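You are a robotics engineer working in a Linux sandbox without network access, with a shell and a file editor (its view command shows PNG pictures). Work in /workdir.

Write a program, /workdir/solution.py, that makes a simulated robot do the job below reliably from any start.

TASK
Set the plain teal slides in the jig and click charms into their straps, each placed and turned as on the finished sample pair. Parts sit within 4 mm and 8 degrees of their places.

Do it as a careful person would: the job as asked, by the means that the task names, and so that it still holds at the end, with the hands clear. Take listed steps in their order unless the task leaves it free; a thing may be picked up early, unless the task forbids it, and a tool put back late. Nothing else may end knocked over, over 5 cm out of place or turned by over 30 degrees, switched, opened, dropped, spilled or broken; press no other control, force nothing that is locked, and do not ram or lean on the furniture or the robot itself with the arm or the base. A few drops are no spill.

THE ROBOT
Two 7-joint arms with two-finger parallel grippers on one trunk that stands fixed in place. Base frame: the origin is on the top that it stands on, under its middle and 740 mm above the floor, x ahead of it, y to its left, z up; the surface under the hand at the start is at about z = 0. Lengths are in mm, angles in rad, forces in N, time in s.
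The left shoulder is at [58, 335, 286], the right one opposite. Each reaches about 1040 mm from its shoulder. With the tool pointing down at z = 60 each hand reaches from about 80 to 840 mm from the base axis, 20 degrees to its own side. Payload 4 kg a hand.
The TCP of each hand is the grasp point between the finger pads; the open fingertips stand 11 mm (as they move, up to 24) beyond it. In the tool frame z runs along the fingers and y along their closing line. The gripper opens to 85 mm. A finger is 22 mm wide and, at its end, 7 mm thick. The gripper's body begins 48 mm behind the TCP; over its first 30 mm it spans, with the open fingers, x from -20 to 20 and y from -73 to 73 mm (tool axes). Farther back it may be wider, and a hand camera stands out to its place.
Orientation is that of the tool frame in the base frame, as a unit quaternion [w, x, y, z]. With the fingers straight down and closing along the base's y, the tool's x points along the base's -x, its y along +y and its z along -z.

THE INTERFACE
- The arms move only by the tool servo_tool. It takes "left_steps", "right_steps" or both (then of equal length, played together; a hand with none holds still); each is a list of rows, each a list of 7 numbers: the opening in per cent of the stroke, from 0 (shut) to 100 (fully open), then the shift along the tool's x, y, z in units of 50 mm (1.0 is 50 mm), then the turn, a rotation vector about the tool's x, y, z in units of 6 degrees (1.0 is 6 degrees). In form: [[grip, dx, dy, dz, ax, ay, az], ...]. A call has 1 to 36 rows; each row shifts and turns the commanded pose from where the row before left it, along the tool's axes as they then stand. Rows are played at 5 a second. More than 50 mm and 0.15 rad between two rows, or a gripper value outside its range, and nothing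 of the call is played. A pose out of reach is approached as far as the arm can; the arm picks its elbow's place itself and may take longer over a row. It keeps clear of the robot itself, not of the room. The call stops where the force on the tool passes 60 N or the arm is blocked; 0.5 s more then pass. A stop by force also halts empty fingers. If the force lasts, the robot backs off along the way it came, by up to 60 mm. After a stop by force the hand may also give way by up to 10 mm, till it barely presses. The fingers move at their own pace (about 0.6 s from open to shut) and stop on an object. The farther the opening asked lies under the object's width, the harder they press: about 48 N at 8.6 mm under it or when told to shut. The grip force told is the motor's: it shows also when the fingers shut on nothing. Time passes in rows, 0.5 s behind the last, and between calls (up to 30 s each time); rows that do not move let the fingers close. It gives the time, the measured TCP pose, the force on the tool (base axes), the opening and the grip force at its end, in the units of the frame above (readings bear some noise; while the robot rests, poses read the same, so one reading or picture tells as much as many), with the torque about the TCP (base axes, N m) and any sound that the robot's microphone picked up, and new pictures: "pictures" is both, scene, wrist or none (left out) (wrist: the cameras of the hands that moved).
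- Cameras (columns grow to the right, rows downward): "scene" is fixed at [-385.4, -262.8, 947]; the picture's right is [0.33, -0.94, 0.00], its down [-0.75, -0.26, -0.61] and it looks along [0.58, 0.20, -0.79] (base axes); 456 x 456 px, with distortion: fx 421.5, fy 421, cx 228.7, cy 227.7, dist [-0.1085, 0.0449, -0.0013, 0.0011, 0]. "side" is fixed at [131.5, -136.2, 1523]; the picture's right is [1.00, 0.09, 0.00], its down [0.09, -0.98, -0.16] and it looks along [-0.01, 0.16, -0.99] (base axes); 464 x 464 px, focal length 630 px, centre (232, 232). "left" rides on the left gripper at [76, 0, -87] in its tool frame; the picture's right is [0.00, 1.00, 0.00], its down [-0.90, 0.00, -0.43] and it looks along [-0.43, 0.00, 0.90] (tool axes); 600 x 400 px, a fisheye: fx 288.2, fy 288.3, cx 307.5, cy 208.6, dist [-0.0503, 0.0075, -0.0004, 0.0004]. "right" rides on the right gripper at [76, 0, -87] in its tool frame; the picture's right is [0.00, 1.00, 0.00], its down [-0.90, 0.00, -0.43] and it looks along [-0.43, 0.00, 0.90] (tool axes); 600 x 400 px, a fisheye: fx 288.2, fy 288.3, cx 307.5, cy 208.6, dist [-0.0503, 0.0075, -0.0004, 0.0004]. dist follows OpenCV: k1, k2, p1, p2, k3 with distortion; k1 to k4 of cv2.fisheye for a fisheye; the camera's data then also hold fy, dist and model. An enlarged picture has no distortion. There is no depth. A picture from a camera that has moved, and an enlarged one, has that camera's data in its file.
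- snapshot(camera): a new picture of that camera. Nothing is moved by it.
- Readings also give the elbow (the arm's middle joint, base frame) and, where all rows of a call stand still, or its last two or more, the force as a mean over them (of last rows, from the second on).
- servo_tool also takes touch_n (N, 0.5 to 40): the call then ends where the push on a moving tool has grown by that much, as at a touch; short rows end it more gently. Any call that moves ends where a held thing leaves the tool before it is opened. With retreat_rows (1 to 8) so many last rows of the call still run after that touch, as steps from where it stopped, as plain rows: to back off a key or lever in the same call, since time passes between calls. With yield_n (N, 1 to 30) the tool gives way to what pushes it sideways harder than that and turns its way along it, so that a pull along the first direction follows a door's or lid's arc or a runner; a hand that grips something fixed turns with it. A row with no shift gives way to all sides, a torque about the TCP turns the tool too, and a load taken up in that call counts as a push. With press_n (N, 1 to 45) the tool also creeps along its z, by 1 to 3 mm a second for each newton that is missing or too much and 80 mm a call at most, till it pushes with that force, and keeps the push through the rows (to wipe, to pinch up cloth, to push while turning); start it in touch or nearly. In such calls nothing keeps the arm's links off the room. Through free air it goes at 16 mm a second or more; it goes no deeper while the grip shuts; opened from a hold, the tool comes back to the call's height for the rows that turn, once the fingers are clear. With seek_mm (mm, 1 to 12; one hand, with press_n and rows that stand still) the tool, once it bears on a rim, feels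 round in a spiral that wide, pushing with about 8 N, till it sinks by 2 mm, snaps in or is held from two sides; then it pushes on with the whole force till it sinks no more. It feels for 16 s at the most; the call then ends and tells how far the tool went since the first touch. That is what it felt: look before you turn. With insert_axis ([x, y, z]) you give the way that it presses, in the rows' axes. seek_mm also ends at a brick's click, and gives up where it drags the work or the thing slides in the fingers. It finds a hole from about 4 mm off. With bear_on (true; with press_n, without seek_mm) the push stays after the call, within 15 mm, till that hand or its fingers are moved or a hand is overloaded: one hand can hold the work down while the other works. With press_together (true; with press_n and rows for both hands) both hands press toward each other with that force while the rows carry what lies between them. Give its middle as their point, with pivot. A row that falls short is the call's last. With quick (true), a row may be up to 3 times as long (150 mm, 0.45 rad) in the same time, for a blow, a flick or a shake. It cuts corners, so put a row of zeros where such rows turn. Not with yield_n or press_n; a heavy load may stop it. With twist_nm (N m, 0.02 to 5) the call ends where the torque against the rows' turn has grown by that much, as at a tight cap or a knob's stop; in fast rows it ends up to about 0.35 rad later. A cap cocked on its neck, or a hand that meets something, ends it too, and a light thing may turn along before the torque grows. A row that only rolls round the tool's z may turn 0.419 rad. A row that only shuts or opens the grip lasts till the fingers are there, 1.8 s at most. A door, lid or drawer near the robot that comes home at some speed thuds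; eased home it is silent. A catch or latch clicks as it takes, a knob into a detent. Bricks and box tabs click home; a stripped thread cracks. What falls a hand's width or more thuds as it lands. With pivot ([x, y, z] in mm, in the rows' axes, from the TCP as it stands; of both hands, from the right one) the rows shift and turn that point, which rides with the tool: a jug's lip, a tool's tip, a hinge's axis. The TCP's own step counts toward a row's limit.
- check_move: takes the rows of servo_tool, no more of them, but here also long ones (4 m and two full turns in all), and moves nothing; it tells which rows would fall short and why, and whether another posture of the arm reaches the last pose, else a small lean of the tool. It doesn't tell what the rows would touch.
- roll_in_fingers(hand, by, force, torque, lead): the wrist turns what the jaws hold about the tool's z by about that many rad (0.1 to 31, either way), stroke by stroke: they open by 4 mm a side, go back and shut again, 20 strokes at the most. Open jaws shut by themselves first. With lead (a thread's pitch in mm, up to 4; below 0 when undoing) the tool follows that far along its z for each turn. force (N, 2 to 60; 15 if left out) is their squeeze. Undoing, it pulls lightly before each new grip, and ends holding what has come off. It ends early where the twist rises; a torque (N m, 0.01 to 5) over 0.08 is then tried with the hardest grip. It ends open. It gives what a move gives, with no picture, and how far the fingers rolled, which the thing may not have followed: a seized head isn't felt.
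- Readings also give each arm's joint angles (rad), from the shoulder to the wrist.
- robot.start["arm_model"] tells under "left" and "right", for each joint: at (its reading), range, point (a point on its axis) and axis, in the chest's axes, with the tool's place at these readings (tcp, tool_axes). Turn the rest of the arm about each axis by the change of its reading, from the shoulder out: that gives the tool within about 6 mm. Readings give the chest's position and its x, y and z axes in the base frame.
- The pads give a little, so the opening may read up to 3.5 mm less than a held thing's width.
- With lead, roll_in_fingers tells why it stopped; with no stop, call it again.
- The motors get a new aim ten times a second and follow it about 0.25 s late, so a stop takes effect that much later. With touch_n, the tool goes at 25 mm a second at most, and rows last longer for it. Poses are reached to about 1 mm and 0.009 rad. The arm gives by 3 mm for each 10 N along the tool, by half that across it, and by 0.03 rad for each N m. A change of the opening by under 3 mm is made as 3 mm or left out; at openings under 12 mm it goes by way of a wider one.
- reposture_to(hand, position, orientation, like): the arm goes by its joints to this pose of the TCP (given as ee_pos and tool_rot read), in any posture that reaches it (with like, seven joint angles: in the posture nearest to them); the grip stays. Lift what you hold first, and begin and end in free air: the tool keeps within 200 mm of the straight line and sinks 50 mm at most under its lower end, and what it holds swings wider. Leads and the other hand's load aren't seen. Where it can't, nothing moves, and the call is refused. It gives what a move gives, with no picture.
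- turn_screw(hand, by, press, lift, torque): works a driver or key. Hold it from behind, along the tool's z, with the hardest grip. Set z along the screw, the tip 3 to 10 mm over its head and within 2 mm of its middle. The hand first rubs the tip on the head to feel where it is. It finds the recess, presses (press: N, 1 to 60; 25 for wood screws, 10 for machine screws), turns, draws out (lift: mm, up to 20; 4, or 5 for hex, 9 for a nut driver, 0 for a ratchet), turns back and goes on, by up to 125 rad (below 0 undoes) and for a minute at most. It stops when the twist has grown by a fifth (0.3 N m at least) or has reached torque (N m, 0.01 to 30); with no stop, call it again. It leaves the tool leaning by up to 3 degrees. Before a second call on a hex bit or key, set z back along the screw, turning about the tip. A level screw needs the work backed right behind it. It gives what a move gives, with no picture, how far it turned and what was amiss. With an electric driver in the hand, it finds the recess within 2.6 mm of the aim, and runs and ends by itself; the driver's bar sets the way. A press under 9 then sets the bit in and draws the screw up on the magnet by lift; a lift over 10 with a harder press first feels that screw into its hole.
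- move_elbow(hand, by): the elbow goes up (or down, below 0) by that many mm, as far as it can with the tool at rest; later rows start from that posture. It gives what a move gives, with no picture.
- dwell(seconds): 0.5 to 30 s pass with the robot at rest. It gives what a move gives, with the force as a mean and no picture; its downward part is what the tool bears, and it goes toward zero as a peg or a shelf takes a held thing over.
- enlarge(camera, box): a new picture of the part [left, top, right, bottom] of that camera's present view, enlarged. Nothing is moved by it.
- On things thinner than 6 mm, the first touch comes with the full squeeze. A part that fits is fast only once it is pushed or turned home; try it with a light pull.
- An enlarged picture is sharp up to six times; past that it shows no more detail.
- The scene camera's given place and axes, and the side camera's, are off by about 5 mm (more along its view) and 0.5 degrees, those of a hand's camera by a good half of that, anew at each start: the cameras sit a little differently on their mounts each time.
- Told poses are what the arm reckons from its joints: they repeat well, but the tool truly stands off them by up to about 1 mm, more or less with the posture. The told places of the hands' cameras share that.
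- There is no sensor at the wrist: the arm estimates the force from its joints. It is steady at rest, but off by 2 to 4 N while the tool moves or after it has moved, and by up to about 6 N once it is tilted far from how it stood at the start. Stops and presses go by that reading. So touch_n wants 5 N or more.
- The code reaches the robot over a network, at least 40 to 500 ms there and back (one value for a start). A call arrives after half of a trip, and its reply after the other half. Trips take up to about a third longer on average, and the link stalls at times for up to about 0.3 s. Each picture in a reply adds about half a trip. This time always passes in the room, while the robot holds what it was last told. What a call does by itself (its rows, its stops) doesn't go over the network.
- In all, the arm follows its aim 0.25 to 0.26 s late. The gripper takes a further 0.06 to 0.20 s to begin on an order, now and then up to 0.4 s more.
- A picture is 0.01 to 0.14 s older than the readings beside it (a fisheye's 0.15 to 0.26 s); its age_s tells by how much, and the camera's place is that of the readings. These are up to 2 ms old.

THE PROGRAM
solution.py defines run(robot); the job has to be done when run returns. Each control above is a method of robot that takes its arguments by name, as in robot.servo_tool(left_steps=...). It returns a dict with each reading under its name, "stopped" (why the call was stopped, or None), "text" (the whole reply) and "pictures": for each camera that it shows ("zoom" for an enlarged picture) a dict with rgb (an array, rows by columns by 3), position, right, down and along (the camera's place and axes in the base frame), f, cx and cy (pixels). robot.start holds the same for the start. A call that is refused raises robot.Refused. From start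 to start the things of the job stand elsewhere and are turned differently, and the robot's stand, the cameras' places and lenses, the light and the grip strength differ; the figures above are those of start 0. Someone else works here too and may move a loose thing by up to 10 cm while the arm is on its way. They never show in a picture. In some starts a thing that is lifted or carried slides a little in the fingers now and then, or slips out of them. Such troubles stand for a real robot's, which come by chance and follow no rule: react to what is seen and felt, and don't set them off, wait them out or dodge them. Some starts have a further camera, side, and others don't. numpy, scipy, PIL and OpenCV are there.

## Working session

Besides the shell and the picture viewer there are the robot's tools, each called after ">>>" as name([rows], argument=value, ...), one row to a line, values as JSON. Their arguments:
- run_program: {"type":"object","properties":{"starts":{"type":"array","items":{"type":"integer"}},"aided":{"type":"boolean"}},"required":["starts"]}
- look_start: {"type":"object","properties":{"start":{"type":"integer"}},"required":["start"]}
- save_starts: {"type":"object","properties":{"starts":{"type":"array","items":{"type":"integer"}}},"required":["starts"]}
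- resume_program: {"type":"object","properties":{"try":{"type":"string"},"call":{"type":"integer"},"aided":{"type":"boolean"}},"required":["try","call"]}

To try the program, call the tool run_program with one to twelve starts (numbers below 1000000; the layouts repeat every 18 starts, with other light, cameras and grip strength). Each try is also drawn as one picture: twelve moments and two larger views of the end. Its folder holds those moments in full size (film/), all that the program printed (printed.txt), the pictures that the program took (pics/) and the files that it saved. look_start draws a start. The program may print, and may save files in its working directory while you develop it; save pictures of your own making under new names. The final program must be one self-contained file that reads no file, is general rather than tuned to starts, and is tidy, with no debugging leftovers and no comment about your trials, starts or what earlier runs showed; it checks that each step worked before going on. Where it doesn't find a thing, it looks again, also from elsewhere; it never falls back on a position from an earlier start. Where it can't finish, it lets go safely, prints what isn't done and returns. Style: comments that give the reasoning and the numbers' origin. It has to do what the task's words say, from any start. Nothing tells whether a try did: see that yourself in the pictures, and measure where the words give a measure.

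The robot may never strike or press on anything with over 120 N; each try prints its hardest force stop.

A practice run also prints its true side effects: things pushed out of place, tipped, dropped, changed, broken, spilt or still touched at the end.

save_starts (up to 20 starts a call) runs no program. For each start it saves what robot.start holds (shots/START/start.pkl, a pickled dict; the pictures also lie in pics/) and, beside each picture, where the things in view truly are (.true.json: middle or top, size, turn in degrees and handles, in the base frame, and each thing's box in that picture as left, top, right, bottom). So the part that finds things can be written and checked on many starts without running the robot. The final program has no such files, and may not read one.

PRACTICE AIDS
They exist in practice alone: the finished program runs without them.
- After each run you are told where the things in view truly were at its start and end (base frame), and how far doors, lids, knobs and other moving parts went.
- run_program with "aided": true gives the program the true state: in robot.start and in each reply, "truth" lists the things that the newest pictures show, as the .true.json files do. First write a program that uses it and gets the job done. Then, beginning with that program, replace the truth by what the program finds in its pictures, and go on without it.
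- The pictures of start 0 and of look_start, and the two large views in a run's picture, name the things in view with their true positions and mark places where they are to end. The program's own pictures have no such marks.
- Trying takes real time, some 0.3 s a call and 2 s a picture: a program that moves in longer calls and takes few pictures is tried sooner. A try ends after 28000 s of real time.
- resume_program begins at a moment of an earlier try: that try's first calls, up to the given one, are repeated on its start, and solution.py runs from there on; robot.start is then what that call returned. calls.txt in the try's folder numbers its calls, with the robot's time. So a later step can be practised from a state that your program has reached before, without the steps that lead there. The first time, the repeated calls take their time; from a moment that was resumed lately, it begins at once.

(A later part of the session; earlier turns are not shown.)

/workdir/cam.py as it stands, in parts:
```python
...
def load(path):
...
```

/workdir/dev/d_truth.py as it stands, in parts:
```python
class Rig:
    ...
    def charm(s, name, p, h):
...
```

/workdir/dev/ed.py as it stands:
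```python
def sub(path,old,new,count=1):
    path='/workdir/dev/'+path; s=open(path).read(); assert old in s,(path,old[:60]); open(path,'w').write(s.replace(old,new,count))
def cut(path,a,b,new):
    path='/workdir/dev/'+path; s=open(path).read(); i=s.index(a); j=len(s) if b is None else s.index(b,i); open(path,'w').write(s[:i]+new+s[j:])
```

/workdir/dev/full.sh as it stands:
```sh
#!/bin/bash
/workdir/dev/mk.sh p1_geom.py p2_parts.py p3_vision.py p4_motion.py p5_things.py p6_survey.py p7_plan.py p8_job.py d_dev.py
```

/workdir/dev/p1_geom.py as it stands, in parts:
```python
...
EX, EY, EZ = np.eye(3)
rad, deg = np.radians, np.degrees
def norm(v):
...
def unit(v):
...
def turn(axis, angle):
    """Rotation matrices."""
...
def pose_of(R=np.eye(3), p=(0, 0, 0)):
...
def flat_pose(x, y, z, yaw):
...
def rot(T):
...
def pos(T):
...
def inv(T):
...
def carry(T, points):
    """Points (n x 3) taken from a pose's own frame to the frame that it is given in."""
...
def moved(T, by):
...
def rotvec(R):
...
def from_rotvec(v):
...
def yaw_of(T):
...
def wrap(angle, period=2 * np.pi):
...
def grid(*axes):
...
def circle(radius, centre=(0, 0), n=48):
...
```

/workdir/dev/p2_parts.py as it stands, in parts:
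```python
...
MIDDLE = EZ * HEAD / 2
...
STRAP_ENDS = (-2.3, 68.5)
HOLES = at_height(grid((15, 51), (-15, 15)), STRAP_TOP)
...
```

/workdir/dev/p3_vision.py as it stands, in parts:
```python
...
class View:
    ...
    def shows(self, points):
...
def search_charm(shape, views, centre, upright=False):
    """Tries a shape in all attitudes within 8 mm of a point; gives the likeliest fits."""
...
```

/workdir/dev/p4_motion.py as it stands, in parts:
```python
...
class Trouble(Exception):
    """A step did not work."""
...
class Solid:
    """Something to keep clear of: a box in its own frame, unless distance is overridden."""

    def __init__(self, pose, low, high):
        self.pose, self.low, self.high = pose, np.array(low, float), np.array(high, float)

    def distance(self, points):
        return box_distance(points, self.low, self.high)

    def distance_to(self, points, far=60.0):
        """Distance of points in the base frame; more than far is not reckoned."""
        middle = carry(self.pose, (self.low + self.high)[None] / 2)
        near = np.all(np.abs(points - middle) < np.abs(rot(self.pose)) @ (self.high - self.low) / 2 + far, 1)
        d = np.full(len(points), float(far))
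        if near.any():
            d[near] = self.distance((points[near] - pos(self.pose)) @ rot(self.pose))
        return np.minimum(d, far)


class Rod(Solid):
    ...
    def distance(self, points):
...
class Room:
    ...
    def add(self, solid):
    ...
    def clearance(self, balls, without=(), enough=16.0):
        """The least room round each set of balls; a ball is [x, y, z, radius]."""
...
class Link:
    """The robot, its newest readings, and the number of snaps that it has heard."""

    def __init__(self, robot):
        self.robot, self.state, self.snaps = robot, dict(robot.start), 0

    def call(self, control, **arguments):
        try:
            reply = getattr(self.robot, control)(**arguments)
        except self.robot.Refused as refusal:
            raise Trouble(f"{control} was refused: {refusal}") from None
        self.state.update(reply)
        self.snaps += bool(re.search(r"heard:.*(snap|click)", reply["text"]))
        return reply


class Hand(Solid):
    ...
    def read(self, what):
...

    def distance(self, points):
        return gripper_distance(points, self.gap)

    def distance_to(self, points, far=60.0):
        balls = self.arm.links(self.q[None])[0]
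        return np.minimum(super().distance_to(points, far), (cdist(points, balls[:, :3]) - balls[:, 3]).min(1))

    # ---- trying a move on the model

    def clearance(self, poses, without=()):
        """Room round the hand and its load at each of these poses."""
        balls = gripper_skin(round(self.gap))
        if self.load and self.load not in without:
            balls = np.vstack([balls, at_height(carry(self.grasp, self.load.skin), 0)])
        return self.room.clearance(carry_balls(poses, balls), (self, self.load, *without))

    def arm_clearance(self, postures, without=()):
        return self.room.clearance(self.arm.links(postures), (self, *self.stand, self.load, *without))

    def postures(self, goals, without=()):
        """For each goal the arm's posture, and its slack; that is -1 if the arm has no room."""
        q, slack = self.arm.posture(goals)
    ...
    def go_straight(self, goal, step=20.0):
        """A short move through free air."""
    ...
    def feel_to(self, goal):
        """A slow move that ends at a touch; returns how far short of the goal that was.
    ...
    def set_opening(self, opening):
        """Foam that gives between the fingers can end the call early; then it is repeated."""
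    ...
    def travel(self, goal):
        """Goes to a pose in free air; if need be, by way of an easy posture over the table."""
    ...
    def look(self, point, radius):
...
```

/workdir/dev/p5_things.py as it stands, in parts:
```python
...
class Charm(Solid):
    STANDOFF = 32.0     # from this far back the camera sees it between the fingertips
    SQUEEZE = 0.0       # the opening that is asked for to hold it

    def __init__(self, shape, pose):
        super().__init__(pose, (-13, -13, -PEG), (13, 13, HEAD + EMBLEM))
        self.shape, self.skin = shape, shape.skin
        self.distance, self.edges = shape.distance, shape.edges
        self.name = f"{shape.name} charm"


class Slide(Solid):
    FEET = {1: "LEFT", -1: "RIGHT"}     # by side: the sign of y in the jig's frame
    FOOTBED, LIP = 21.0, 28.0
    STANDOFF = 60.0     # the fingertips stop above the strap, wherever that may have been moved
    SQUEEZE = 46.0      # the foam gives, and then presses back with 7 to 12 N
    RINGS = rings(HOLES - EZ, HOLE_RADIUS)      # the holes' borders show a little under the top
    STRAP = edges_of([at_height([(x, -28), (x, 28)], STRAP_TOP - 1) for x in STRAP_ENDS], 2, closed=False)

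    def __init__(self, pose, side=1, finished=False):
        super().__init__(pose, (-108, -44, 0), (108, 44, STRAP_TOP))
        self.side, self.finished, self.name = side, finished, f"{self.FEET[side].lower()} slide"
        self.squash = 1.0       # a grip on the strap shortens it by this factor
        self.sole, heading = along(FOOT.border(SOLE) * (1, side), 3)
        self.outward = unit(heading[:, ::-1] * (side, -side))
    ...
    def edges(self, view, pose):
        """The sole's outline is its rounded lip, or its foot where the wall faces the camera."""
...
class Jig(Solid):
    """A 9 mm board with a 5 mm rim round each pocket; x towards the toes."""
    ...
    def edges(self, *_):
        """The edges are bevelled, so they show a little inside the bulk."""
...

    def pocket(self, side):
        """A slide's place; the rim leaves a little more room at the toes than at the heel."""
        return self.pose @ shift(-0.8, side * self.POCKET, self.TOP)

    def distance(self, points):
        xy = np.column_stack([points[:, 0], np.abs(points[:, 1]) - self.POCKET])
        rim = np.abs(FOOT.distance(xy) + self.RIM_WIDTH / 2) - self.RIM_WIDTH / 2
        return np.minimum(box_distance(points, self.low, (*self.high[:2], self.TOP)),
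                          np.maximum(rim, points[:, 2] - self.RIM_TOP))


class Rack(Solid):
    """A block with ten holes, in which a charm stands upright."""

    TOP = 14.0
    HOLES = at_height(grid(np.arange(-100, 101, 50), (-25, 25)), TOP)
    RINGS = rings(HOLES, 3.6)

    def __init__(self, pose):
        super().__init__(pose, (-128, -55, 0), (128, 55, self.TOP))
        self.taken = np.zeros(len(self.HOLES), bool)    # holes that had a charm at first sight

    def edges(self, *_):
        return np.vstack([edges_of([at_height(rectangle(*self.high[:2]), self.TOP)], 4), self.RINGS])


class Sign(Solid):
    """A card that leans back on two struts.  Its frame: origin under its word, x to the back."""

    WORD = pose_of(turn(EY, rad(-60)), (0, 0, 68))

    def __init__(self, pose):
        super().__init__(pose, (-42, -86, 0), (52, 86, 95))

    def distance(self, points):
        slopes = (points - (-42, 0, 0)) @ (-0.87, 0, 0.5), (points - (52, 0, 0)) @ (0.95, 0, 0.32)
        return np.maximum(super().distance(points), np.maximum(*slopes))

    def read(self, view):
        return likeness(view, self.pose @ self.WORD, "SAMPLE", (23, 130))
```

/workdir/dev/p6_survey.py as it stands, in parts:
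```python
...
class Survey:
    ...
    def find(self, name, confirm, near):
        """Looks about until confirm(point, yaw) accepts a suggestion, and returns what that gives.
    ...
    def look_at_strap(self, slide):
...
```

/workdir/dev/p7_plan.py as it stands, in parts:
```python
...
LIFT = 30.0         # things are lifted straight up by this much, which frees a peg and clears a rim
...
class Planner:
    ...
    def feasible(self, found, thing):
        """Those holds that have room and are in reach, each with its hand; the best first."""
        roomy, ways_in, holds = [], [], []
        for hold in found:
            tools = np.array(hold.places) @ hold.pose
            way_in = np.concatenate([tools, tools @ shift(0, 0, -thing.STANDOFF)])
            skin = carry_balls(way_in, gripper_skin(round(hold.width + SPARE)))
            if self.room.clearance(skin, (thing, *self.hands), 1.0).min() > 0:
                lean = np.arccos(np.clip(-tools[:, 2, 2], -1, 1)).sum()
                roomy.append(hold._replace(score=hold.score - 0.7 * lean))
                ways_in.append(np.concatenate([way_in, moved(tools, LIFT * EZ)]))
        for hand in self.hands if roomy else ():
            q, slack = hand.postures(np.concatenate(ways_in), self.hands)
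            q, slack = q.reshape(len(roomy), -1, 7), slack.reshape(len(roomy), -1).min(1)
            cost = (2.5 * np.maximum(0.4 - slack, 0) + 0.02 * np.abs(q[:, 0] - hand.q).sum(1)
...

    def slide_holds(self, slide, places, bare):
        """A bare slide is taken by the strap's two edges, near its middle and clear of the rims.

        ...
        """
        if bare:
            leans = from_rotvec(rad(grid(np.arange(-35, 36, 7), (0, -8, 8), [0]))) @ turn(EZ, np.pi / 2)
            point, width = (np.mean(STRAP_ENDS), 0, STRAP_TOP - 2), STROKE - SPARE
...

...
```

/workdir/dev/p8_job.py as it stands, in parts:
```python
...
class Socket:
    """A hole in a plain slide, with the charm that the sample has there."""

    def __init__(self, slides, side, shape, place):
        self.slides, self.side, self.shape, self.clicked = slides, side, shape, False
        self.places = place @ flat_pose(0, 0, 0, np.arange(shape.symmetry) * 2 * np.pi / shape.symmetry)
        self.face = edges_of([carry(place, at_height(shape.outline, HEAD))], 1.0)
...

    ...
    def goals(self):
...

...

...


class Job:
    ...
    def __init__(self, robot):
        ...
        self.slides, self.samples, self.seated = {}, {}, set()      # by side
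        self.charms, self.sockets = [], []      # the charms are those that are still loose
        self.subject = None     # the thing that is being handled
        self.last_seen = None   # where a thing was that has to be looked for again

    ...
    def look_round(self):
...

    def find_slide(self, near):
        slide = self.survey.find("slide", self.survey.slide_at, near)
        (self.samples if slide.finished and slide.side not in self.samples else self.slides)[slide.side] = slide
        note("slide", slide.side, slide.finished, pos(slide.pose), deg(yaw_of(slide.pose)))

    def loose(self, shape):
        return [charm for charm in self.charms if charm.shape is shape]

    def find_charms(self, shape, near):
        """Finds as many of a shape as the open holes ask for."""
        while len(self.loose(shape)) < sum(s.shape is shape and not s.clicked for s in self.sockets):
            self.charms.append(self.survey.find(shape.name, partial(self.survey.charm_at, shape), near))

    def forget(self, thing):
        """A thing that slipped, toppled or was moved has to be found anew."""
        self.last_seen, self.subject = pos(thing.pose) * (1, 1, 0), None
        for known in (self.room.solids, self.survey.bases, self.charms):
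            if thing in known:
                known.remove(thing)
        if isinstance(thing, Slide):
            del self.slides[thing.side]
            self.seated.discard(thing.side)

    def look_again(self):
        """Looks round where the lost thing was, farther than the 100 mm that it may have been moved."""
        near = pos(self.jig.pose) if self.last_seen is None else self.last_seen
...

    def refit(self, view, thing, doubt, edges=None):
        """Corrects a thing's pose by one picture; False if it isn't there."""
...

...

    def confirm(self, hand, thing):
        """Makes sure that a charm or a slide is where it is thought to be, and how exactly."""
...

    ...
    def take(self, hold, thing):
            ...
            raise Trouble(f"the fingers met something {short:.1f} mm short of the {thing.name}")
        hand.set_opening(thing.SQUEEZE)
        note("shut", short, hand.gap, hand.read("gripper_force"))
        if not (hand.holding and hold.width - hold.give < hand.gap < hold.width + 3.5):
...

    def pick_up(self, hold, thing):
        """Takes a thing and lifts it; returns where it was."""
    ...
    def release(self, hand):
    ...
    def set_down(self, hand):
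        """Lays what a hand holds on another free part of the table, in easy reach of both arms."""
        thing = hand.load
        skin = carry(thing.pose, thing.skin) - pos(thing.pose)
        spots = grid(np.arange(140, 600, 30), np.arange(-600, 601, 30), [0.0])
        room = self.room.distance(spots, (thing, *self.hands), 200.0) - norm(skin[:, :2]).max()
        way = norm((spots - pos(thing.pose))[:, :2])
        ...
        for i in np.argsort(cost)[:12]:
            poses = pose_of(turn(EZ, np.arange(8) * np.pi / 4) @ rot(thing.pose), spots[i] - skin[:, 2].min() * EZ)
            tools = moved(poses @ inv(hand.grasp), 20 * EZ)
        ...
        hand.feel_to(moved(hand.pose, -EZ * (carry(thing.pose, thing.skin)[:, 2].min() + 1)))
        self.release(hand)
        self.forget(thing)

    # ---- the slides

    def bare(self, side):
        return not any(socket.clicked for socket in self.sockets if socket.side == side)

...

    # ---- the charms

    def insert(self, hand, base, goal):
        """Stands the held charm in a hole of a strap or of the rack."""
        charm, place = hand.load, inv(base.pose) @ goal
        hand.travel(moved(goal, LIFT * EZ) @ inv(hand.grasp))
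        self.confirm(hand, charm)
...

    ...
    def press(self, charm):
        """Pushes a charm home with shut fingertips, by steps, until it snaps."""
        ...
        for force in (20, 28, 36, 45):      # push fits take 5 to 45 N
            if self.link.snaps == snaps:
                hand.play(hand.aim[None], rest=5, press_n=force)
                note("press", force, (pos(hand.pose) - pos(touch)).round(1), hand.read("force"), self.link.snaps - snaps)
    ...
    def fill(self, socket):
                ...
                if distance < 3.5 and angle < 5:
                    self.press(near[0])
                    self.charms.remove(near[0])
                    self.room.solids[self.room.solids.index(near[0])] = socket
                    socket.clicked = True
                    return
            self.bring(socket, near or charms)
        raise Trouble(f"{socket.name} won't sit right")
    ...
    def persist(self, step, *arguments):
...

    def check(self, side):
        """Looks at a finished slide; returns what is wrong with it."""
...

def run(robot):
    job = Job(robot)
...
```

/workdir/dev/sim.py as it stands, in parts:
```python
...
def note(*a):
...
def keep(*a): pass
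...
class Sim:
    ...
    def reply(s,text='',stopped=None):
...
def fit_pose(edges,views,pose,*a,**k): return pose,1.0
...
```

View /workdir/runs/030_start27/film.png

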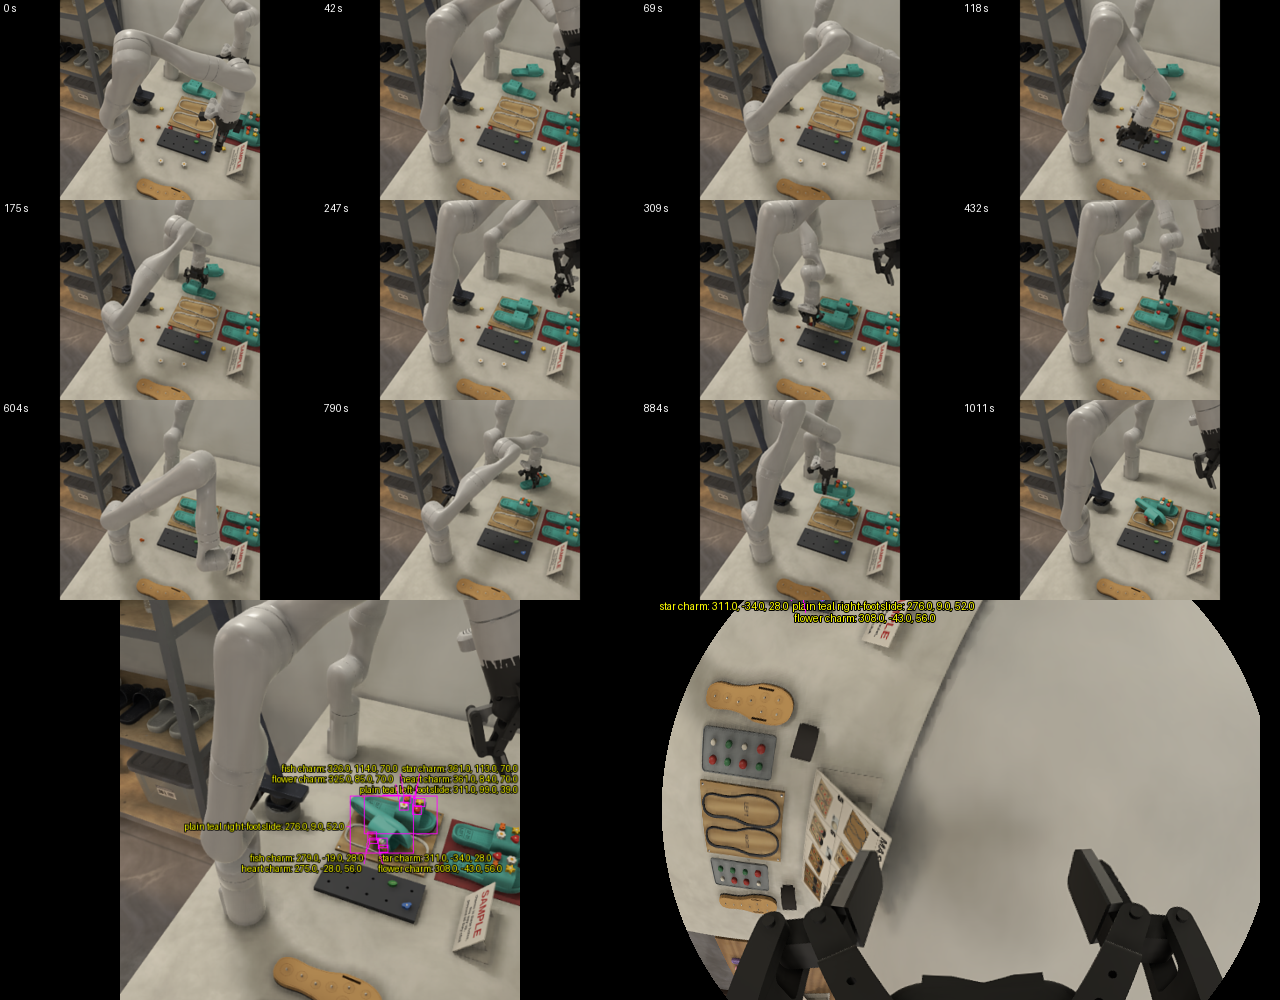

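```bash
cd /workdir; for k in 27 25 35 34; do echo "#### $k"; grep -B9 -A5 "Setback" runs/030_start$k/printed.txt | cut -c1-150 | head -75; done
```

```text
#### 27
 376   618 refit fish charm [ 0.4 -0.6  0.1] [ 0.  -0.2 -0.9] 0.98 150 0
 376   618 offset 1.5 1.0
 381   625 press 20 [ 0.5  0.3 -0.8] [-3.1 -4.2 19.9] 0
 382   626   > servo_tool None ['heard: snap']
 382   626 press 28 [ 0.1  0.1 -2.1] [-4.8 -6.8 26.9] 1
 383   628 ===== the fish charm on the right slide
 383   628 plan: relocate
 383   628 take fish charm left 0.46 lean 20.0 width 21.7
 389   644 refit fish charm [ 0.7 -0.6  0.1] [-0.5  0.8 -0.1] 0.97 138 0
Setback: the fingers met something 12.4 mm short of the fish charm.
 397   655 inspect left [ 108.2 -224.2    0. ] 170
 403   660 charm fish [ 108. -220.   10.] 0.93 [ 108.2 -223.3    7.6] [-0.  1.  0.]
 403   660 plan: handover to right slide
 403   660 take fish charm left -0.04 lean 15.0 width 6.0
 411   681 refit fish charm [-0.1 -0.5 -0.4] [-0.7  0.1  0.1] 0.92 177 0
--
 452   752 misfit right slide [ 3.3  2.4 -0. ] -0.34 abs [313.4  -4.    9. ] [311.1  46.6   0. ]
 452   752     truth plain teal right-foot slide [313.0, -5.0, 39.0] -90.0 0
 452   752 take right slide right -0.07 lean 0.0 width 70
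 457   758 refit right slide [ 2.7  0.1 -1.6] [ 0.1 -0.6 -0. ] 0.98 356 0
 460   764 shut 0.67 67.7 43.9
 464   767 refit right slide [ 1.7 -0.3 -0.4] [-0.4 -0.5 -0.3] 0.15 347 6
 464   767     thought [313.2  -6.1  38.8]
 464   767     truth plain teal right-foot slide [310.0, -7.0, 71.0] -90.0 1
 464   767     truth finished right-foot sample [575.0, -8.0, 38.0] -90.0 0
Setback: the right slide is not where it was.
 482   804 inspect left [349.9 360.4  -0. ] 170
 485   807 inspect left [348. 360.  30.] 141
 485   807 flat [352.5 354.3  -0. ] 39.2 [0.46, 0.46, 0.31, 0.31]
 485   807 slide -1 True [352.5 354.3  -0. ] 39.15
 485   807 take right slide right -0.64 lean 8.0 width 70
 491   818 refit right slide [-2.6  4.5  1.9] [ 1.1 -1.3 -1.2] 0.4 370 6
 491   818     thought [352.5 354.3  -0. ]
 491   818     truth plain teal right-foot slide [348.0, 358.0, 30.0] -45.0 0
 491   818     truth finished right-foot sample [575.0, -8.0, 38.0] -90.0 0
Setback: the right slide is not where it was.
 496   828 inspect left [352.5 354.3  -0. ] 170
 499   831 inspect left [348. 356.  30.] 141
 499   831 flat [348.3 359.8   0. ] 46.6 [0.5, 0.46, 0.29, 0.28]
 499   831 slide -1 True [348.3 359.8   0. ] 46.63
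 499   831 take right slide right -0.81 lean 0.0 width 70
 505   842 refit right slide [ 1.8  1.4 -0.2] [ 0.6 -0.4 -1.9] 0.96 359 0
 508   849 shut 0.39 67.7 44.1
Setback: the right hand finds no way.
 524   900 inspect right [278.   70.9   0. ] 170
 527   902 inspect right [268.   8.  30.] 141
 527   902 flat [271.2  57.3   9. ] 63.6 [0.39, 0.33, 0.29, 0.28]
 530   906 inspect right [268.   8.  30.] 141
 530   906 flat [301.9  12.1   9. ] -118.6 [0.27, 0.26, 0.23, 0.19]
--
 584   972 inspect left [404. -12.  30.] 141
 584   972 flat [325.4  11.1   9. ] -13.2 [0.24, 0.2, 0.19, 0.14]
 587   978 inspect left [110   0   0] 200
 590   982 inspect left [188.  60.  30.] 141
 590   982 flat [283.5  55.    9. ] -93.1 [0.27, 0.24, 0.24, 0.22]
 593   986 inspect left [188.  60.  30.] 141
 593   986 flat [312.5  27.    9. ] 58.1 [0.29, 0.29, 0.27, 0.25]
 596   990 inspect left [400 300   0] 200
 599   994 inspect left [110 300   0] 200
Setback: no slide is to be seen.
 602   999 inspect left [308.4 100.7  37. ] 135
 602   999 refit left slide [ 3.1 -0.4 -0. ] [-0.   0.  -0.7] 0.89 470 0
 602   999 refit Jig [-0.1 -1.  -0. ] [ 0.  -0.   0.2] 0.69 564 6
 602   999 misfit left slide [ 1.4  1.6 -0. ] -1.09 abs [311.6 100.3   9. ] [311.   45.7   0. ]
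 602   999     truth plain teal left-foot slide [311.0, 99.0, 39.0] -91.0 0
#### 25
 163   266 refit Jig [ 0.6  0.  -0. ] [ 0. -0.  0.] 0.86 361 0
 163   266 misfit left slide [-1.   0.1 -0. ] -0.5 abs [308.4 297.3   9. ] [310.  244.2  -0. ]
 163   266     truth plain teal left-foot slide [309.0, 297.0, 39.0] -90.0 0
 163   266 ===== the heart charm on the right slide
 163   266 plan: direct to right slide
 163   266 take heart charm right 0.77 lean 1.0 width 23.0
 169   278 refit heart charm [-0.1 -0.6  0.1] [-0.3 -0.3  0.3] 0.97 173 0
 172   283 shut 0.61 22.5 36.7
 175   287   > servo_tool stopped in row 9 (right hand): the held thing left the tool; the commanded pose is now the measured one ['heard: thud']
Setback: something slipped out of the right hand.
 181   293 inspect right [319.6  12.    0. ] 170
 187   298 charm heart [299.1 -10.5  20. ] 0.92 [299.9 -11.2  23.5] [ 0.  0. -1.]
 187   298 plan: handover to right slide
 187   298 take heart charm left 0.2 lean 45.0 width 6.0
 193   312 refit heart charm [-0.2  0.   0.4] [-0.5  0.1  0.3] 0.98 145 0
--
 409   660 offset 1.4 0.8
 416   675 press 20 [ 0.6 -1.9 -0.8] [-3.   2.6 20.2] 0
 417   676   > servo_tool None ['heard: snap']
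 417   676 press 28 [ 0.3 -1.5 -1.8] [-5.1  2.4 28.1] 1
 418   678 ===== the fish charm on the right slide
 418   678 plan: handover to right slide
 418   678 take fish charm left 0.93 lean 0.0 width 6.0
 422   684 refit fish charm [ 0.4  0.6 -0.5] [-0.6 -0.1 -0.2] 0.89 87 0
 425   689 shut 1.57 0.0 27.5
Setback: the fingers shut to 0.0 mm on the fish charm.
 431   696 inspect left [347.3 -65.8   0. ] 170
 437   702 charm fish [342. -62.  10.] 0.98 [344.7 -65.    7.2] [-0.9  0.5  0. ]
 437   702 plan: handover to right slide
 437   702 take fish charm right 0.76 lean 0.0 width 6.0
 447   723 refit fish charm [ 0.  -0.9  0.4] [ 0.3  0.4 -0.2] 0.89 94 0
--
 478   780 refit fish charm [ 0.4 -0.1 -0.1] [ 0.1  0.1 -1.2] 0.97 149 0
 478   780 offset 1.2 1.2
 483   788   > servo_tool None ['heard: snap']
 483   788 press 20 [-0.2 -0.5 -2.1] [-2.1  3.4 20.9] 1
 484   789 ===== the fish charm on the left slide
 484   789 plan: handover to left slide
 484   789 take fish charm left 0.94 lean 0.0 width 6.0
 488   794 refit fish charm [ 0.6  0.8 -0.2] [-0.9 -0.4  0.5] 0.95 92 0
 491   799 shut 0.71 0.0 29.6
Setback: the fingers shut to 0.0 mm on the fish charm.
 497   807 inspect left [345.3 -64.2   0. ] 170
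 503   811 charm fish [348. -44.  10.] 0.97 [345.3 -45.3   7.3] [ 0.4  0.9 -0. ]
 503   811 plan: handover to left slide
 503   811 take fish charm left 0.84 lean 0.0 width 6.0
 508   820 refit fish charm [ 0.7  0.6 -0. ] [1.  0.8 0.6] 0.94 95 0
#### 35
 322   535   > servo_tool None ['heard: snap']
 322   535 press 20 [ 0.6  0.  -2.2] [-2.1  2.6 19.6] 1
 323   537 ===== the fish charm on the right slide
 323   537 plan: handover to right slide
 323   537 take fish charm right 0.88 lean 0.0 width 6.0
 329   547 refit fish charm [0. 0. 0.] [0. 0. 0.] 0.0 95 6
 329   547     thought [ 494.1 -189.7    7.3]
 329   547     truth fish charm [341.0, -278.0, 7.0] -28.0 90
 329   547     truth fish charm [502.0, -247.0, 7.0] -175.0 90
Setback: the fish charm is not where it was.
 333   553 inspect right [ 494.1 -189.7    0. ] 170
 339   559 charm fish [ 502. -244.   10.] 0.92 [ 502.5 -247.4    7.5] [-0.1  1.  -0. ]
 339   559 plan: handover to right slide
 339   559 take fish charm right 0.66 lean 15.0 width 6.0
 343   565 refit fish charm [ 0.1  0.1 -0.1] [ 0.3 -0.3 -0. ] 0.82 98 0
--
 536   895 shut 0.63 9.2 45.1
 548   919 inspect right [ 290.9 -360.6    0. ] 170
 554   925 charm fish [ 300. -362.   10.] 0.63 [ 297.2 -364.1   10.6] [0.3 1.  0.1]
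 554   925 plan: handover to left slide
 554   925 take fish charm right 0.36 lean 15.0 width 6.0
 559   948 refit fish charm [-0.2  1.4 -0.9] [-9.6  1.8  0.5] 0.45 137 6
 559   948     thought [ 297.2 -364.1   10.6]
 559   948     truth fish charm [297.0, -363.0, 7.0] 164.0 90
 559   948     truth fish charm [326.0, -74.0, 70.0] -91.0 0
Setback: the fish charm is not where it was.
 563   954 inspect right [ 297.2 -364.1    0. ] 170
 570   961 charm fish [ 298. -362.   10.] 0.95 [ 296.3 -364.1    7.3] [ 0.3  1.  -0. ]
 570   961 plan: handover to left slide
 570   961 take fish charm right 0.04 lean 15.0 width 6.0
 575   975 refit fish charm [ 1.4  0.3 -0.4] [0.  0.5 0.5] 0.89 96 0
#### 34
 146   238 inspect right [309.7  -2.3  37. ] 135
 146   238 refit left slide [ 0.5  1.7 -0. ] [-0.  -0.   0.4] 0.88 269 0
 146   238 refit Jig [0.8 0.7 0. ] [ 0.  -0.   0.2] 0.93 376 0
 146   238 misfit left slide [-0.1  1.  -0. ] 0.14 abs [310.1  -0.6   9. ] [311.3 -54.6  -0. ]
 146   238     truth plain teal left-foot slide [310.0, -1.0, 39.0] -90.0 0
 146   238 ===== the heart charm on the right slide
 146   238 plan: direct to right slide
 146   238 take heart charm left 0.72 lean 0.0 width 23.0
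 149   245 unreachable [  65.7 -209.    61.7] [-0. -0. -1.] [ 1.6  0.8 -0.   1.5 -0.   0.8  2.4] 0.61 [1.5]
Setback: the left hand can't reach a pose.
 153   253 inspect left [  55.2 -197.5    0. ] 170
 159   258 charm heart [  58. -200.   10.] 0.9 [  55.  -197.4    7. ] [ 0.5 -0.5  0.7]
 159   258 plan: handover to right slide
 159   258 take heart charm left 0.47 lean 15.0 width 6.0
 163   269 refit heart charm [-0.7  0.1 -0.1] [-0.  -0.2 -0. ] 0.89 172 0
--
 208   356 refit heart charm [ 0.  -0.2 -0. ] [ 0.4 -0.1  0.1] 0.95 168 0
 211   361 shut 0.28 22.4 41.8
 221   376 inspect left [291.4 179.6   0. ] 170
 227   382 charm heart [294. 180.  10.] 0.86 [291.2 179.6   7.1] [ 0.7 -0.   0.7]
 227   382 plan: direct to left slide
 227   382 take heart charm left 0.75 lean 45.0 width 23.0
 232   401 refit heart charm [-0.1  0.2 -0.2] [ 0.2 -0.8 -0.1] 0.88 149 0
 235   406 shut 0.47 22.4 42.2
 236   407   > servo_tool stopped in row 4 (left hand): the held thing left the tool; the commanded pose is now the measured one []
Setback: something slipped out of the left hand.
 242   418 inspect left [290.6 179.8   0. ] 170
 248   424 charm heart [338. 180.  10.] 0.89 [339.3 182.    9.9] [ 0. -0. -1.]
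 248   424 plan: handover to left slide
 248   424 take heart charm left 0.21 lean 45.0 width 6.0
 252   439 refit heart charm [ 0.4  0.6 -0.7] [ 0.2 -0.1 -0.2] 0.99 144 0
 255   444 shut 0.51 6.0 39.4
 274   474   > servo_tool stopped in row 6 (left hand): the held thing left the tool; the commanded pose is now the measured one ['heard: thud']
Setback: something slipped out of the left hand.
 280   483 inspect left [596.5 319.    0. ] 170
 286   487 charm heart [616. 262.  10.] 0.93 [616.3 260.7   9.8] [ 0.  0. -1.]
 286   487 plan: handover to left slide
 286   487 take heart charm right 0.16 lean 46.0 width 6.0
 292   500 refit heart charm [-0.1 -0.1 -0.5] [-0.4  0.3 -0.4] 0.97 164 0
```

```bash
cd /workdir; cat > /tmp/e1.py <<'EOF'
exec(open('/workdir/dev/ed.py').read())
# ---- riders: clicked charms go with their slide
sub('p4_motion.py','''    """Something to keep clear of: a box in its own frame, unless distance is overridden."""

''','''    """Something to keep clear of: a box in its own frame, unless distance is overridden."""

    riders = ()     # other solids that are fixed to it

''')
sub('p4_motion.py','''    # ---- trying a move on the model

''','''    # ---- trying a move on the model

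    @property
    def cargo(self):
        return (self.load, *self.load.riders) if self.load else ()

''')
sub('p4_motion.py','(self, self.load, *without))','(self, *self.cargo, *without))')
sub('p4_motion.py','(self, *self.stand, self.load, *without))','(self, *self.stand, *self.cargo, *without))')
sub('p4_motion.py','''    """The robot, its newest readings, and the number of snaps that it has heard."""''',
 '''    """The robot, its newest readings, and how many charms it has heard snap in and not pop out."""''')
sub('p4_motion.py','''        self.snaps += bool(re.search(r"heard:.*(snap|click)", reply["text"]))
''','''        heard = " ".join(re.findall(r"heard:(.*)", reply["text"]))
        self.snaps += heard.count("snap") + heard.count("click") - heard.count("pop")
''')
sub('p5_things.py','''    SQUEEZE = 0.0       # the opening that is asked for to hold it
''','''    SQUEEZES = (0,)     # the openings that are asked for, until the fingers press firmly
''')
sub('p5_things.py','''        self.name = f"{shape.name} charm"
''','''        self.name, self.snapped = f"{shape.name} charm", False
''')
sub('p5_things.py','''    SQUEEZE = 46.0      # the foam gives, and then presses back with 7 to 12 N
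''','''    SQUEEZES = (66, 46)     # 2 mm under its waist; where the foam gives, 46 mm makes 7 to 12 N
''')
sub('p7_plan.py','''    def slide_holds(self, slide, places, bare):''','''    def slide_holds(self, slide, *places):''')
sub('p7_plan.py','''        if bare:
''','''        if not slide.riders:
''')
sub('p7_plan.py','''            if self.room.clearance(skin, (thing, *self.hands), 1.0).min() > 0:''','''            if self.room.clearance(skin, (thing, *thing.riders, *self.hands), 1.0).min() > 0:''')

sub('p8_job.py','''        self.slides, self.side, self.shape, self.clicked = slides, side, shape, False
''','''        self.slides, self.side, self.shape = slides, side, shape
''')
sub('p8_job.py','''        self.charms, self.sockets = [], []      # the charms are those that are still loose
''','''        self.charms, self.sockets = [], []      # those that are still loose, and still open
        self.filled = {side: [] for side in Slide.FEET}
''')
cut('p8_job.py','    def find_slide(self, near):','    def loose(self','''    def find_slide(self, near):
        slide = self.survey.find("slide", self.survey.slide_at, near)
        if slide.finished and slide.side not in self.samples:
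            self.samples[slide.side] = slide
        else:
            self.slides[slide.side], slide.riders = slide, self.filled[slide.side]
            self.find_tilt(self.survey.views[-1], slide)
        note("slide", slide.side, slide.finished, pos(slide.pose), deg(yaw_of(slide.pose)), slide.pose[:3, 2] * 57.3)

    def find_tilt(self, view, slide):
        """A slide that has slipped may lean on the jig, by up to 10 degrees, or on its fellow."""
        level, strap = slide.pose, carry(slide.pose, HOLES).mean(0)
        best, most = level, self.refit(view, slide, self.LEVEL)
        best, sight = slide.pose, (view.eye - strap) / (view.eye - strap)[2]
        for tilt in sorted(grid((0, -8, 8, -18, 18), (0, -6, 6, -14, 14), [0]), key=norm):
            if most > 0.75:
                break
            R = rot(level) @ from_rotvec(rad(tilt))
            pose = pose_of(R, strap - R @ HOLES.mean(0))
            slide.pose = moved(pose, sight * (pos(level)[2] - carry(pose, slide.skin)[:, 2].min()))
            if (share := self.refit(view, slide, (6, 0.1))) > most + 0.03:
                best, most = slide.pose, share
        slide.pose = best

''')
sub('p8_job.py','''        best, most = level, self.refit(view, slide, self.LEVEL)
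        best, sight =''','''        most = self.refit(view, slide, self.LEVEL)
        best, sight =''')
sub('p8_job.py','sum(s.shape is shape and not s.clicked for s in self.sockets)','sum(socket.shape is shape for socket in self.sockets)')
cut('p8_job.py','    def refit(self, view','    def confirm(self','''    def in_sight(self, view, edges, pose, *without):
        """Those of a thing's edges that nothing else hides."""
        points = carry(pose, edges[:, :3])
        sight = points[:, None] + unit(view.eye - points)[:, None] * np.arange(1.5, 90, 2.5)[:, None]
        return edges[view.shows(points) & (self.room.distance(sight, without, 5.0).min(1) > 0.4)]

    def refit(self, view, thing, doubt, edges=None):
        """Corrects a thing's pose by one picture; returns the share of its edges seen, or else 0."""
        # Charms and holes have crisp edges; the rounded ones of the larger things are less sure.
        crisp = isinstance(thing, Charm) or edges is not None
        reaches = (3, 2, 1.2, 0.7, 0.6) if crisp else (6, 4, 2.5, 1.5, 1.5)
        faces = [self.in_sight(view, socket.face, thing.pose, thing, socket)
                 for socket in thing.riders if edges is None]

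        def visible(_, pose):
            own = thing.edges(view, pose) if edges is None else edges
            return np.vstack([self.in_sight(view, own, pose, thing), *faces])

        if len(visible(view, thing.pose)) < 20:     # hidden: what was known has to do
            note("refit", thing, "hidden")
            return 0.5
        pose, share = thing.pose, 0.0
        for aside in [(0, 0), *circle(2.8, n=6)]:   # a fit may lock on to the wrong edges
            start = moved(thing.pose, rot(view.pose)[:, :2] @ aside)
            fit = fit_pose(visible, [view], start, reaches, doubt, thing.pose)
            if fit[1] > share + 0.03:
                pose, share = fit
            if share > 0.8:
                break
        # One picture tells distance poorly, to about 1.5 mm: trust only what goes beyond that.
        if isinstance(thing, Charm):
            ray = unit(pos(pose) - view.eye)
            pose = moved(pose, -ray * np.clip(0.7 * ray @ (pos(pose) - pos(thing.pose)), -1.5, 1.5))
        note("refit", thing, pos(pose) - pos(thing.pose), deg(rotvec(rot(pose) @ rot(thing.pose).T)), round(share, 2), len(visible(view, pose)), np.array(aside))
        keep(view, visible(view, pose), pose)
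        if share <= 0.5:    # no more than chance gives
            return 0.0
        thing.pose = pose
        return share

''')
sub('p8_job.py','''        hand.set_opening(thing.SQUEEZE)
''','''        for opening in thing.SQUEEZES:
            hand.set_opening(opening)
            if hand.read("gripper_force") > 15:
                break
''')
sub('p8_job.py','''        thing = hand.load
        skin = carry(thing.pose, thing.skin) - pos(thing.pose)
''','''        thing = hand.load
        attitude = turn(EZ, yaw_of(thing.pose)) if isinstance(thing, Slide) else rot(thing.pose)
        skin = thing.skin @ attitude.T
''')
sub('p8_job.py','''        room = self.room.distance(spots, (thing, *self.hands), 200.0)''','''        room = self.room.distance(spots, (*hand.cargo, *self.hands), 200.0)''')
sub('p8_job.py','''np.pi / 4) @ rot(thing.pose), spots[i]''','''np.pi / 4) @ attitude, spots[i]''')
cut('p8_job.py','    def bare(self, side):','    # ---- the charms','''    def pocket(self, side):
        """Where a slide should be.  The arm gives as it presses, which drags the slide away from
        the robot by about 0.3 mm a charm; so it starts that much nearer."""
        return moved(self.jig.pocket(side), -0.3 * (len(HOLES) - len(self.filled[side])) * EX)

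    def misfit(self, slide):
        """A slide's pose in its pocket.  One picture shows both, so the camera's errors cancel."""
        self.subject = slide
        view, = self.survey.look(pos(slide.pose) + Slide.LIP * EZ, 135, 300)
        if not (self.refit(view, slide, self.LEVEL) and self.refit(view, self.jig, self.LEVEL)):
            raise Trouble(f"the {slide.name} is not to be seen in its pocket")
        self.subject = None
        off = inv(self.pocket(slide.side)) @ slide.pose
        note("misfit", slide, pos(off), deg(yaw_of(off)), "abs", pos(slide.pose), pos(self.jig.pose))
        return off

    def slide_hold(self, slide, *places):
        """The best hold that also suits those places, or else one that only takes the slide."""
        holds = self.planner.slide_holds(slide, slide.pose, *places) or self.planner.slide_holds(slide, slide.pose)
        if not holds:
            raise Trouble(f"no hand reaches the {slide.name}")
        return holds[0]

    def move_slide(self, slide, off):
        """Lifts a slide into its pocket, by its misfit if that is known; True if it went down into it."""
        hold = self.slide_hold(slide, self.pocket(slide.side))
        hand, start = hold.hand, self.pick_up(hold, slide)
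        if len(hold.places) == 1:       # the other hand has to finish this
            self.set_down(hand)
            return False
        goal = hold.places[1] if off is None else flat_pose(*pos(start)[:2], Jig.TOP, yaw_of(start)) @ inv(off)
        hand.travel(moved(goal, LIFT * EZ) @ inv(hand.grasp))
        slide.squash = 1.0 if slide.riders else hand.gap / np.ptp(STRAP_ENDS)
        self.confirm(hand, slide)
        slide.squash = 1.0
        tool = goal @ inv(hand.grasp)
        hand.go_straight(moved(tool, 9 * EZ), step=10)
        short = hand.feel_to(moved(tool, -3 * EZ))
        note("seat short", short)
        self.release(hand)
        slide.pose, self.subject = goal, None
        return short < 5.5      # on the rim it stands 5 mm higher

    def nudge(self, slide, off):
        """Shifts a slide on the pocket's floor by its misfit; not being lifted, it can't be dropped."""
        hold, goal = self.slide_hold(slide), slide.pose @ inv(off)
        motion = goal @ inv(slide.pose)
        self.take(hold, slide)
        hold.hand.feel_to(motion @ hold.hand.pose)
        self.release(hold.hand)
        slide.pose, self.subject = goal, None

    def seat(self, side):
        """Sets a slide in its pocket.  That has some play, so a look has to find it in the middle."""
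        down, marks = True, np.vstack([HOLES, np.zeros(3)])
        for allowed in np.linspace(2.4, 3.2, 7):    # of the job's 4 mm; a look errs by about 0.7
            while side not in self.slides:
                self.find_slide(self.look_again())
            slide, off = self.slides[side], None
            error = norm(carry(slide.pose, marks) - carry(self.pocket(side), marks)).max()
            if error < 12 and slide.pose[2, 2] > np.cos(rad(2)):
                off = self.misfit(slide)
                error = norm(carry(off, marks) - marks).max()
            if off is None or not down or error > 6:
                down = self.move_slide(slide, off)
            elif error > allowed:
                self.nudge(slide, off)
            else:
                self.seated.add(side)
                if slide not in self.survey.bases:
                    self.survey.bases.append(slide)
                return
        raise Trouble(f"the {Slide.FEET[side].lower()} slide won't sit in its pocket")

''')
sub('p8_job.py','''        charm, place = hand.load, inv(base.pose) @ goal
''','''        charm, place, snaps = hand.load, inv(base.pose) @ goal, self.link.snaps
''')
sub('p8_job.py','''        self.release(hand)
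        charm.pose = moved(base.pose @ place,''','''        self.release(hand)
        charm.snapped = self.link.snaps > snaps     # a light fit may go home at once
        charm.pose = moved(base.pose @ place,''')
sub('p8_job.py','''            if self.link.snaps == snaps:
                hand.play''','''            if self.link.snaps <= snaps:
                hand.play''')
sub('p8_job.py','''        if self.link.snaps == snaps:
            raise''','''        if self.link.snaps <= snaps:
            raise''')
sub('p8_job.py','''                    self.press(near[0])
                    self.charms.remove(near[0])
                    self.room.solids[self.room.solids.index(near[0])] = socket
                    socket.clicked = True
                    return
''','''                    if not near[0].snapped:
                        self.press(near[0])
                    self.charms.remove(near[0])
                    self.sockets.remove(socket)
                    self.room.solids[self.room.solids.index(near[0])] = socket
                    self.filled[socket.side].append(socket)
                    return
''')
cut('p8_job.py','    def check(self, side):','def run(robot)','''    def press_again(self):
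        """If a charm was heard to pop out, they are pressed in turn; True once all have snapped."""
        filled = sum(self.filled.values(), [])
        for socket in filled:
            if self.link.snaps < len(filled) and socket.side in self.seated:
                with suppress(Trouble):
                    self.press(Charm(socket.shape, socket.goals[0]))
                self.subject = None
        return self.link.snaps >= len(filled)

    def check(self, side):
        """Looks at a finished slide; returns what is wrong with it."""
        views, faults = self.survey.look_at_strap(self.slides[side]), []
        for socket in self.filled[side]:
            goal = socket.goals[0]
            pose, share = max(search_charm(socket.shape, views, pos(goal) + MIDDLE, upright=True),
                              key=lambda fit: fit[1])
            angle = deg(wrap(yaw_of(pose) - yaw_of(goal), 2 * np.pi / socket.shape.symmetry))
            note("check", socket.shape.name, pos(pose) - pos(goal), round(angle, 1), round(share, 2))
            if share < 0.5 or abs(angle) > 8:
                faults.append(f"{socket.name} is not as on the sample")
        return faults

    def work(self):
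        """Does what can be done, and returns what is left."""
        self.look_round()
        # The nearer slide goes first, so that the other one need not be carried over it.
        sides = sorted(self.slides, key=lambda side: norm(pos(self.slides[side].pose) - pos(self.jig.pose)))
        for side in sides:
            self.persist(self.seat, side)
        for socket in self.sockets * 2:     # what fails at first may succeed once other charms are gone
            if socket in self.sockets:
                note("=====", socket.name)
                self.persist(self.fill, socket)
        self.seated.clear()     # the pegs may have shifted the slides
        for side in sides:
            self.persist(self.seat, side)
        left = [] if self.press_again() else ["a charm has popped out again"]
        left += [f"the {Slide.FEET[side].lower()} slide is not in the jig" for side in sides if side not in self.seated]
        left += [f"{socket.name} is not clicked in" for socket in self.sockets]
        return left + [fault for side in self.seated for fault in self.check(side)]


''')
sub('p8_job.py','''    """A hole in a plain slide, with the charm that the sample has there."""

''','''    """A hole in a plain slide, with the charm that the sample has there."""

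''')
EOF
python /tmp/e1.py && grep -n "clicked\|SQUEEZE\b\|bare" dev/p*.py dev/sim.py; cat dev/rv.py; cat dev/h.py
```

```text
dev/p4_motion.py:53:    the things that were found and where the table was seen to be bare; and the arms keep inside a
dev/p6_survey.py:127:        """A wide look that is kept for the search.  It also shows where the table is bare."""
dev/p7_plan.py:147:        """A bare slide is taken by the strap's two edges, near its middle and clear of the rims.
dev/p8_job.py:390:        self.survey.scan(pos(charms[0].pose), 240, 450)     # bare table beside it may give the hand more room
dev/p8_job.py:507:        left += [f"{socket.name} is not clicked in" for socket in self.sockets]
def run_views(path):
    out={}
    for v in pickle.load(open(path+'/views.pkl','rb')):
        w=View.__new__(View); w.rgb=cv2.imdecode(v['rgb'],1).astype(np.float32); w.f,w.centre,w.pose=v['f'],v['c'],v['cam']; out[v['call']]=w
    return out
exec(open('/workdir/dev/p1_geom.py').read()); exec(open('/workdir/dev/dbg.py').read()); lib('p2_parts','p3_vision','p4_motion')
def logs(pat='*'):
    for f in sorted(glob.glob(f'/workdir/data/log_{pat}.pkl')): yield f.split('log_')[-1][:-4],pickle.load(open(f,'rb'))
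def V(v): return View(v['pic'],v['pose'])
def groups(d,word='charm'):
    g={}
    for v in d['views']:
        if word in v['tag']: g.setdefault((v['tag'].split()[0],tuple(v['p']),v['hand']),[]).append(v)
    return g
def flat(view,T,xr,yr,res):
    X=grid(np.arange(yr[1],yr[0],-res),np.arange(xr[0],xr[1],res))[:,::-1].reshape(-1,len(np.arange(xr[0],xr[1],res)),2)
    P=np.dstack([X,np.zeros(X.shape[:2])])@rot(T).T+pos(T)
    return view.colours(P),view.shows(P)
def gridded(im,xr,yr,res,step=10):
    im=np.ascontiguousarray(np.clip(im,0,255).astype(np.uint8)[:,:,::-1])
    for a in range(-500,500,step):
        x=int(round((a-xr[0])/res)); y=int(round((yr[1]-a)/res))
        if 0<=x<im.shape[1]: im[::4,x]=(255,0,255); cv2.putText(im,str(a),(x+2,12),0,.35,(0,0,255))
        if 0<=y<im.shape[0]: im[y,::4]=(255,0,255); cv2.putText(im,str(a),(2,y-2),0,.35,(0,0,255))
    return im
```

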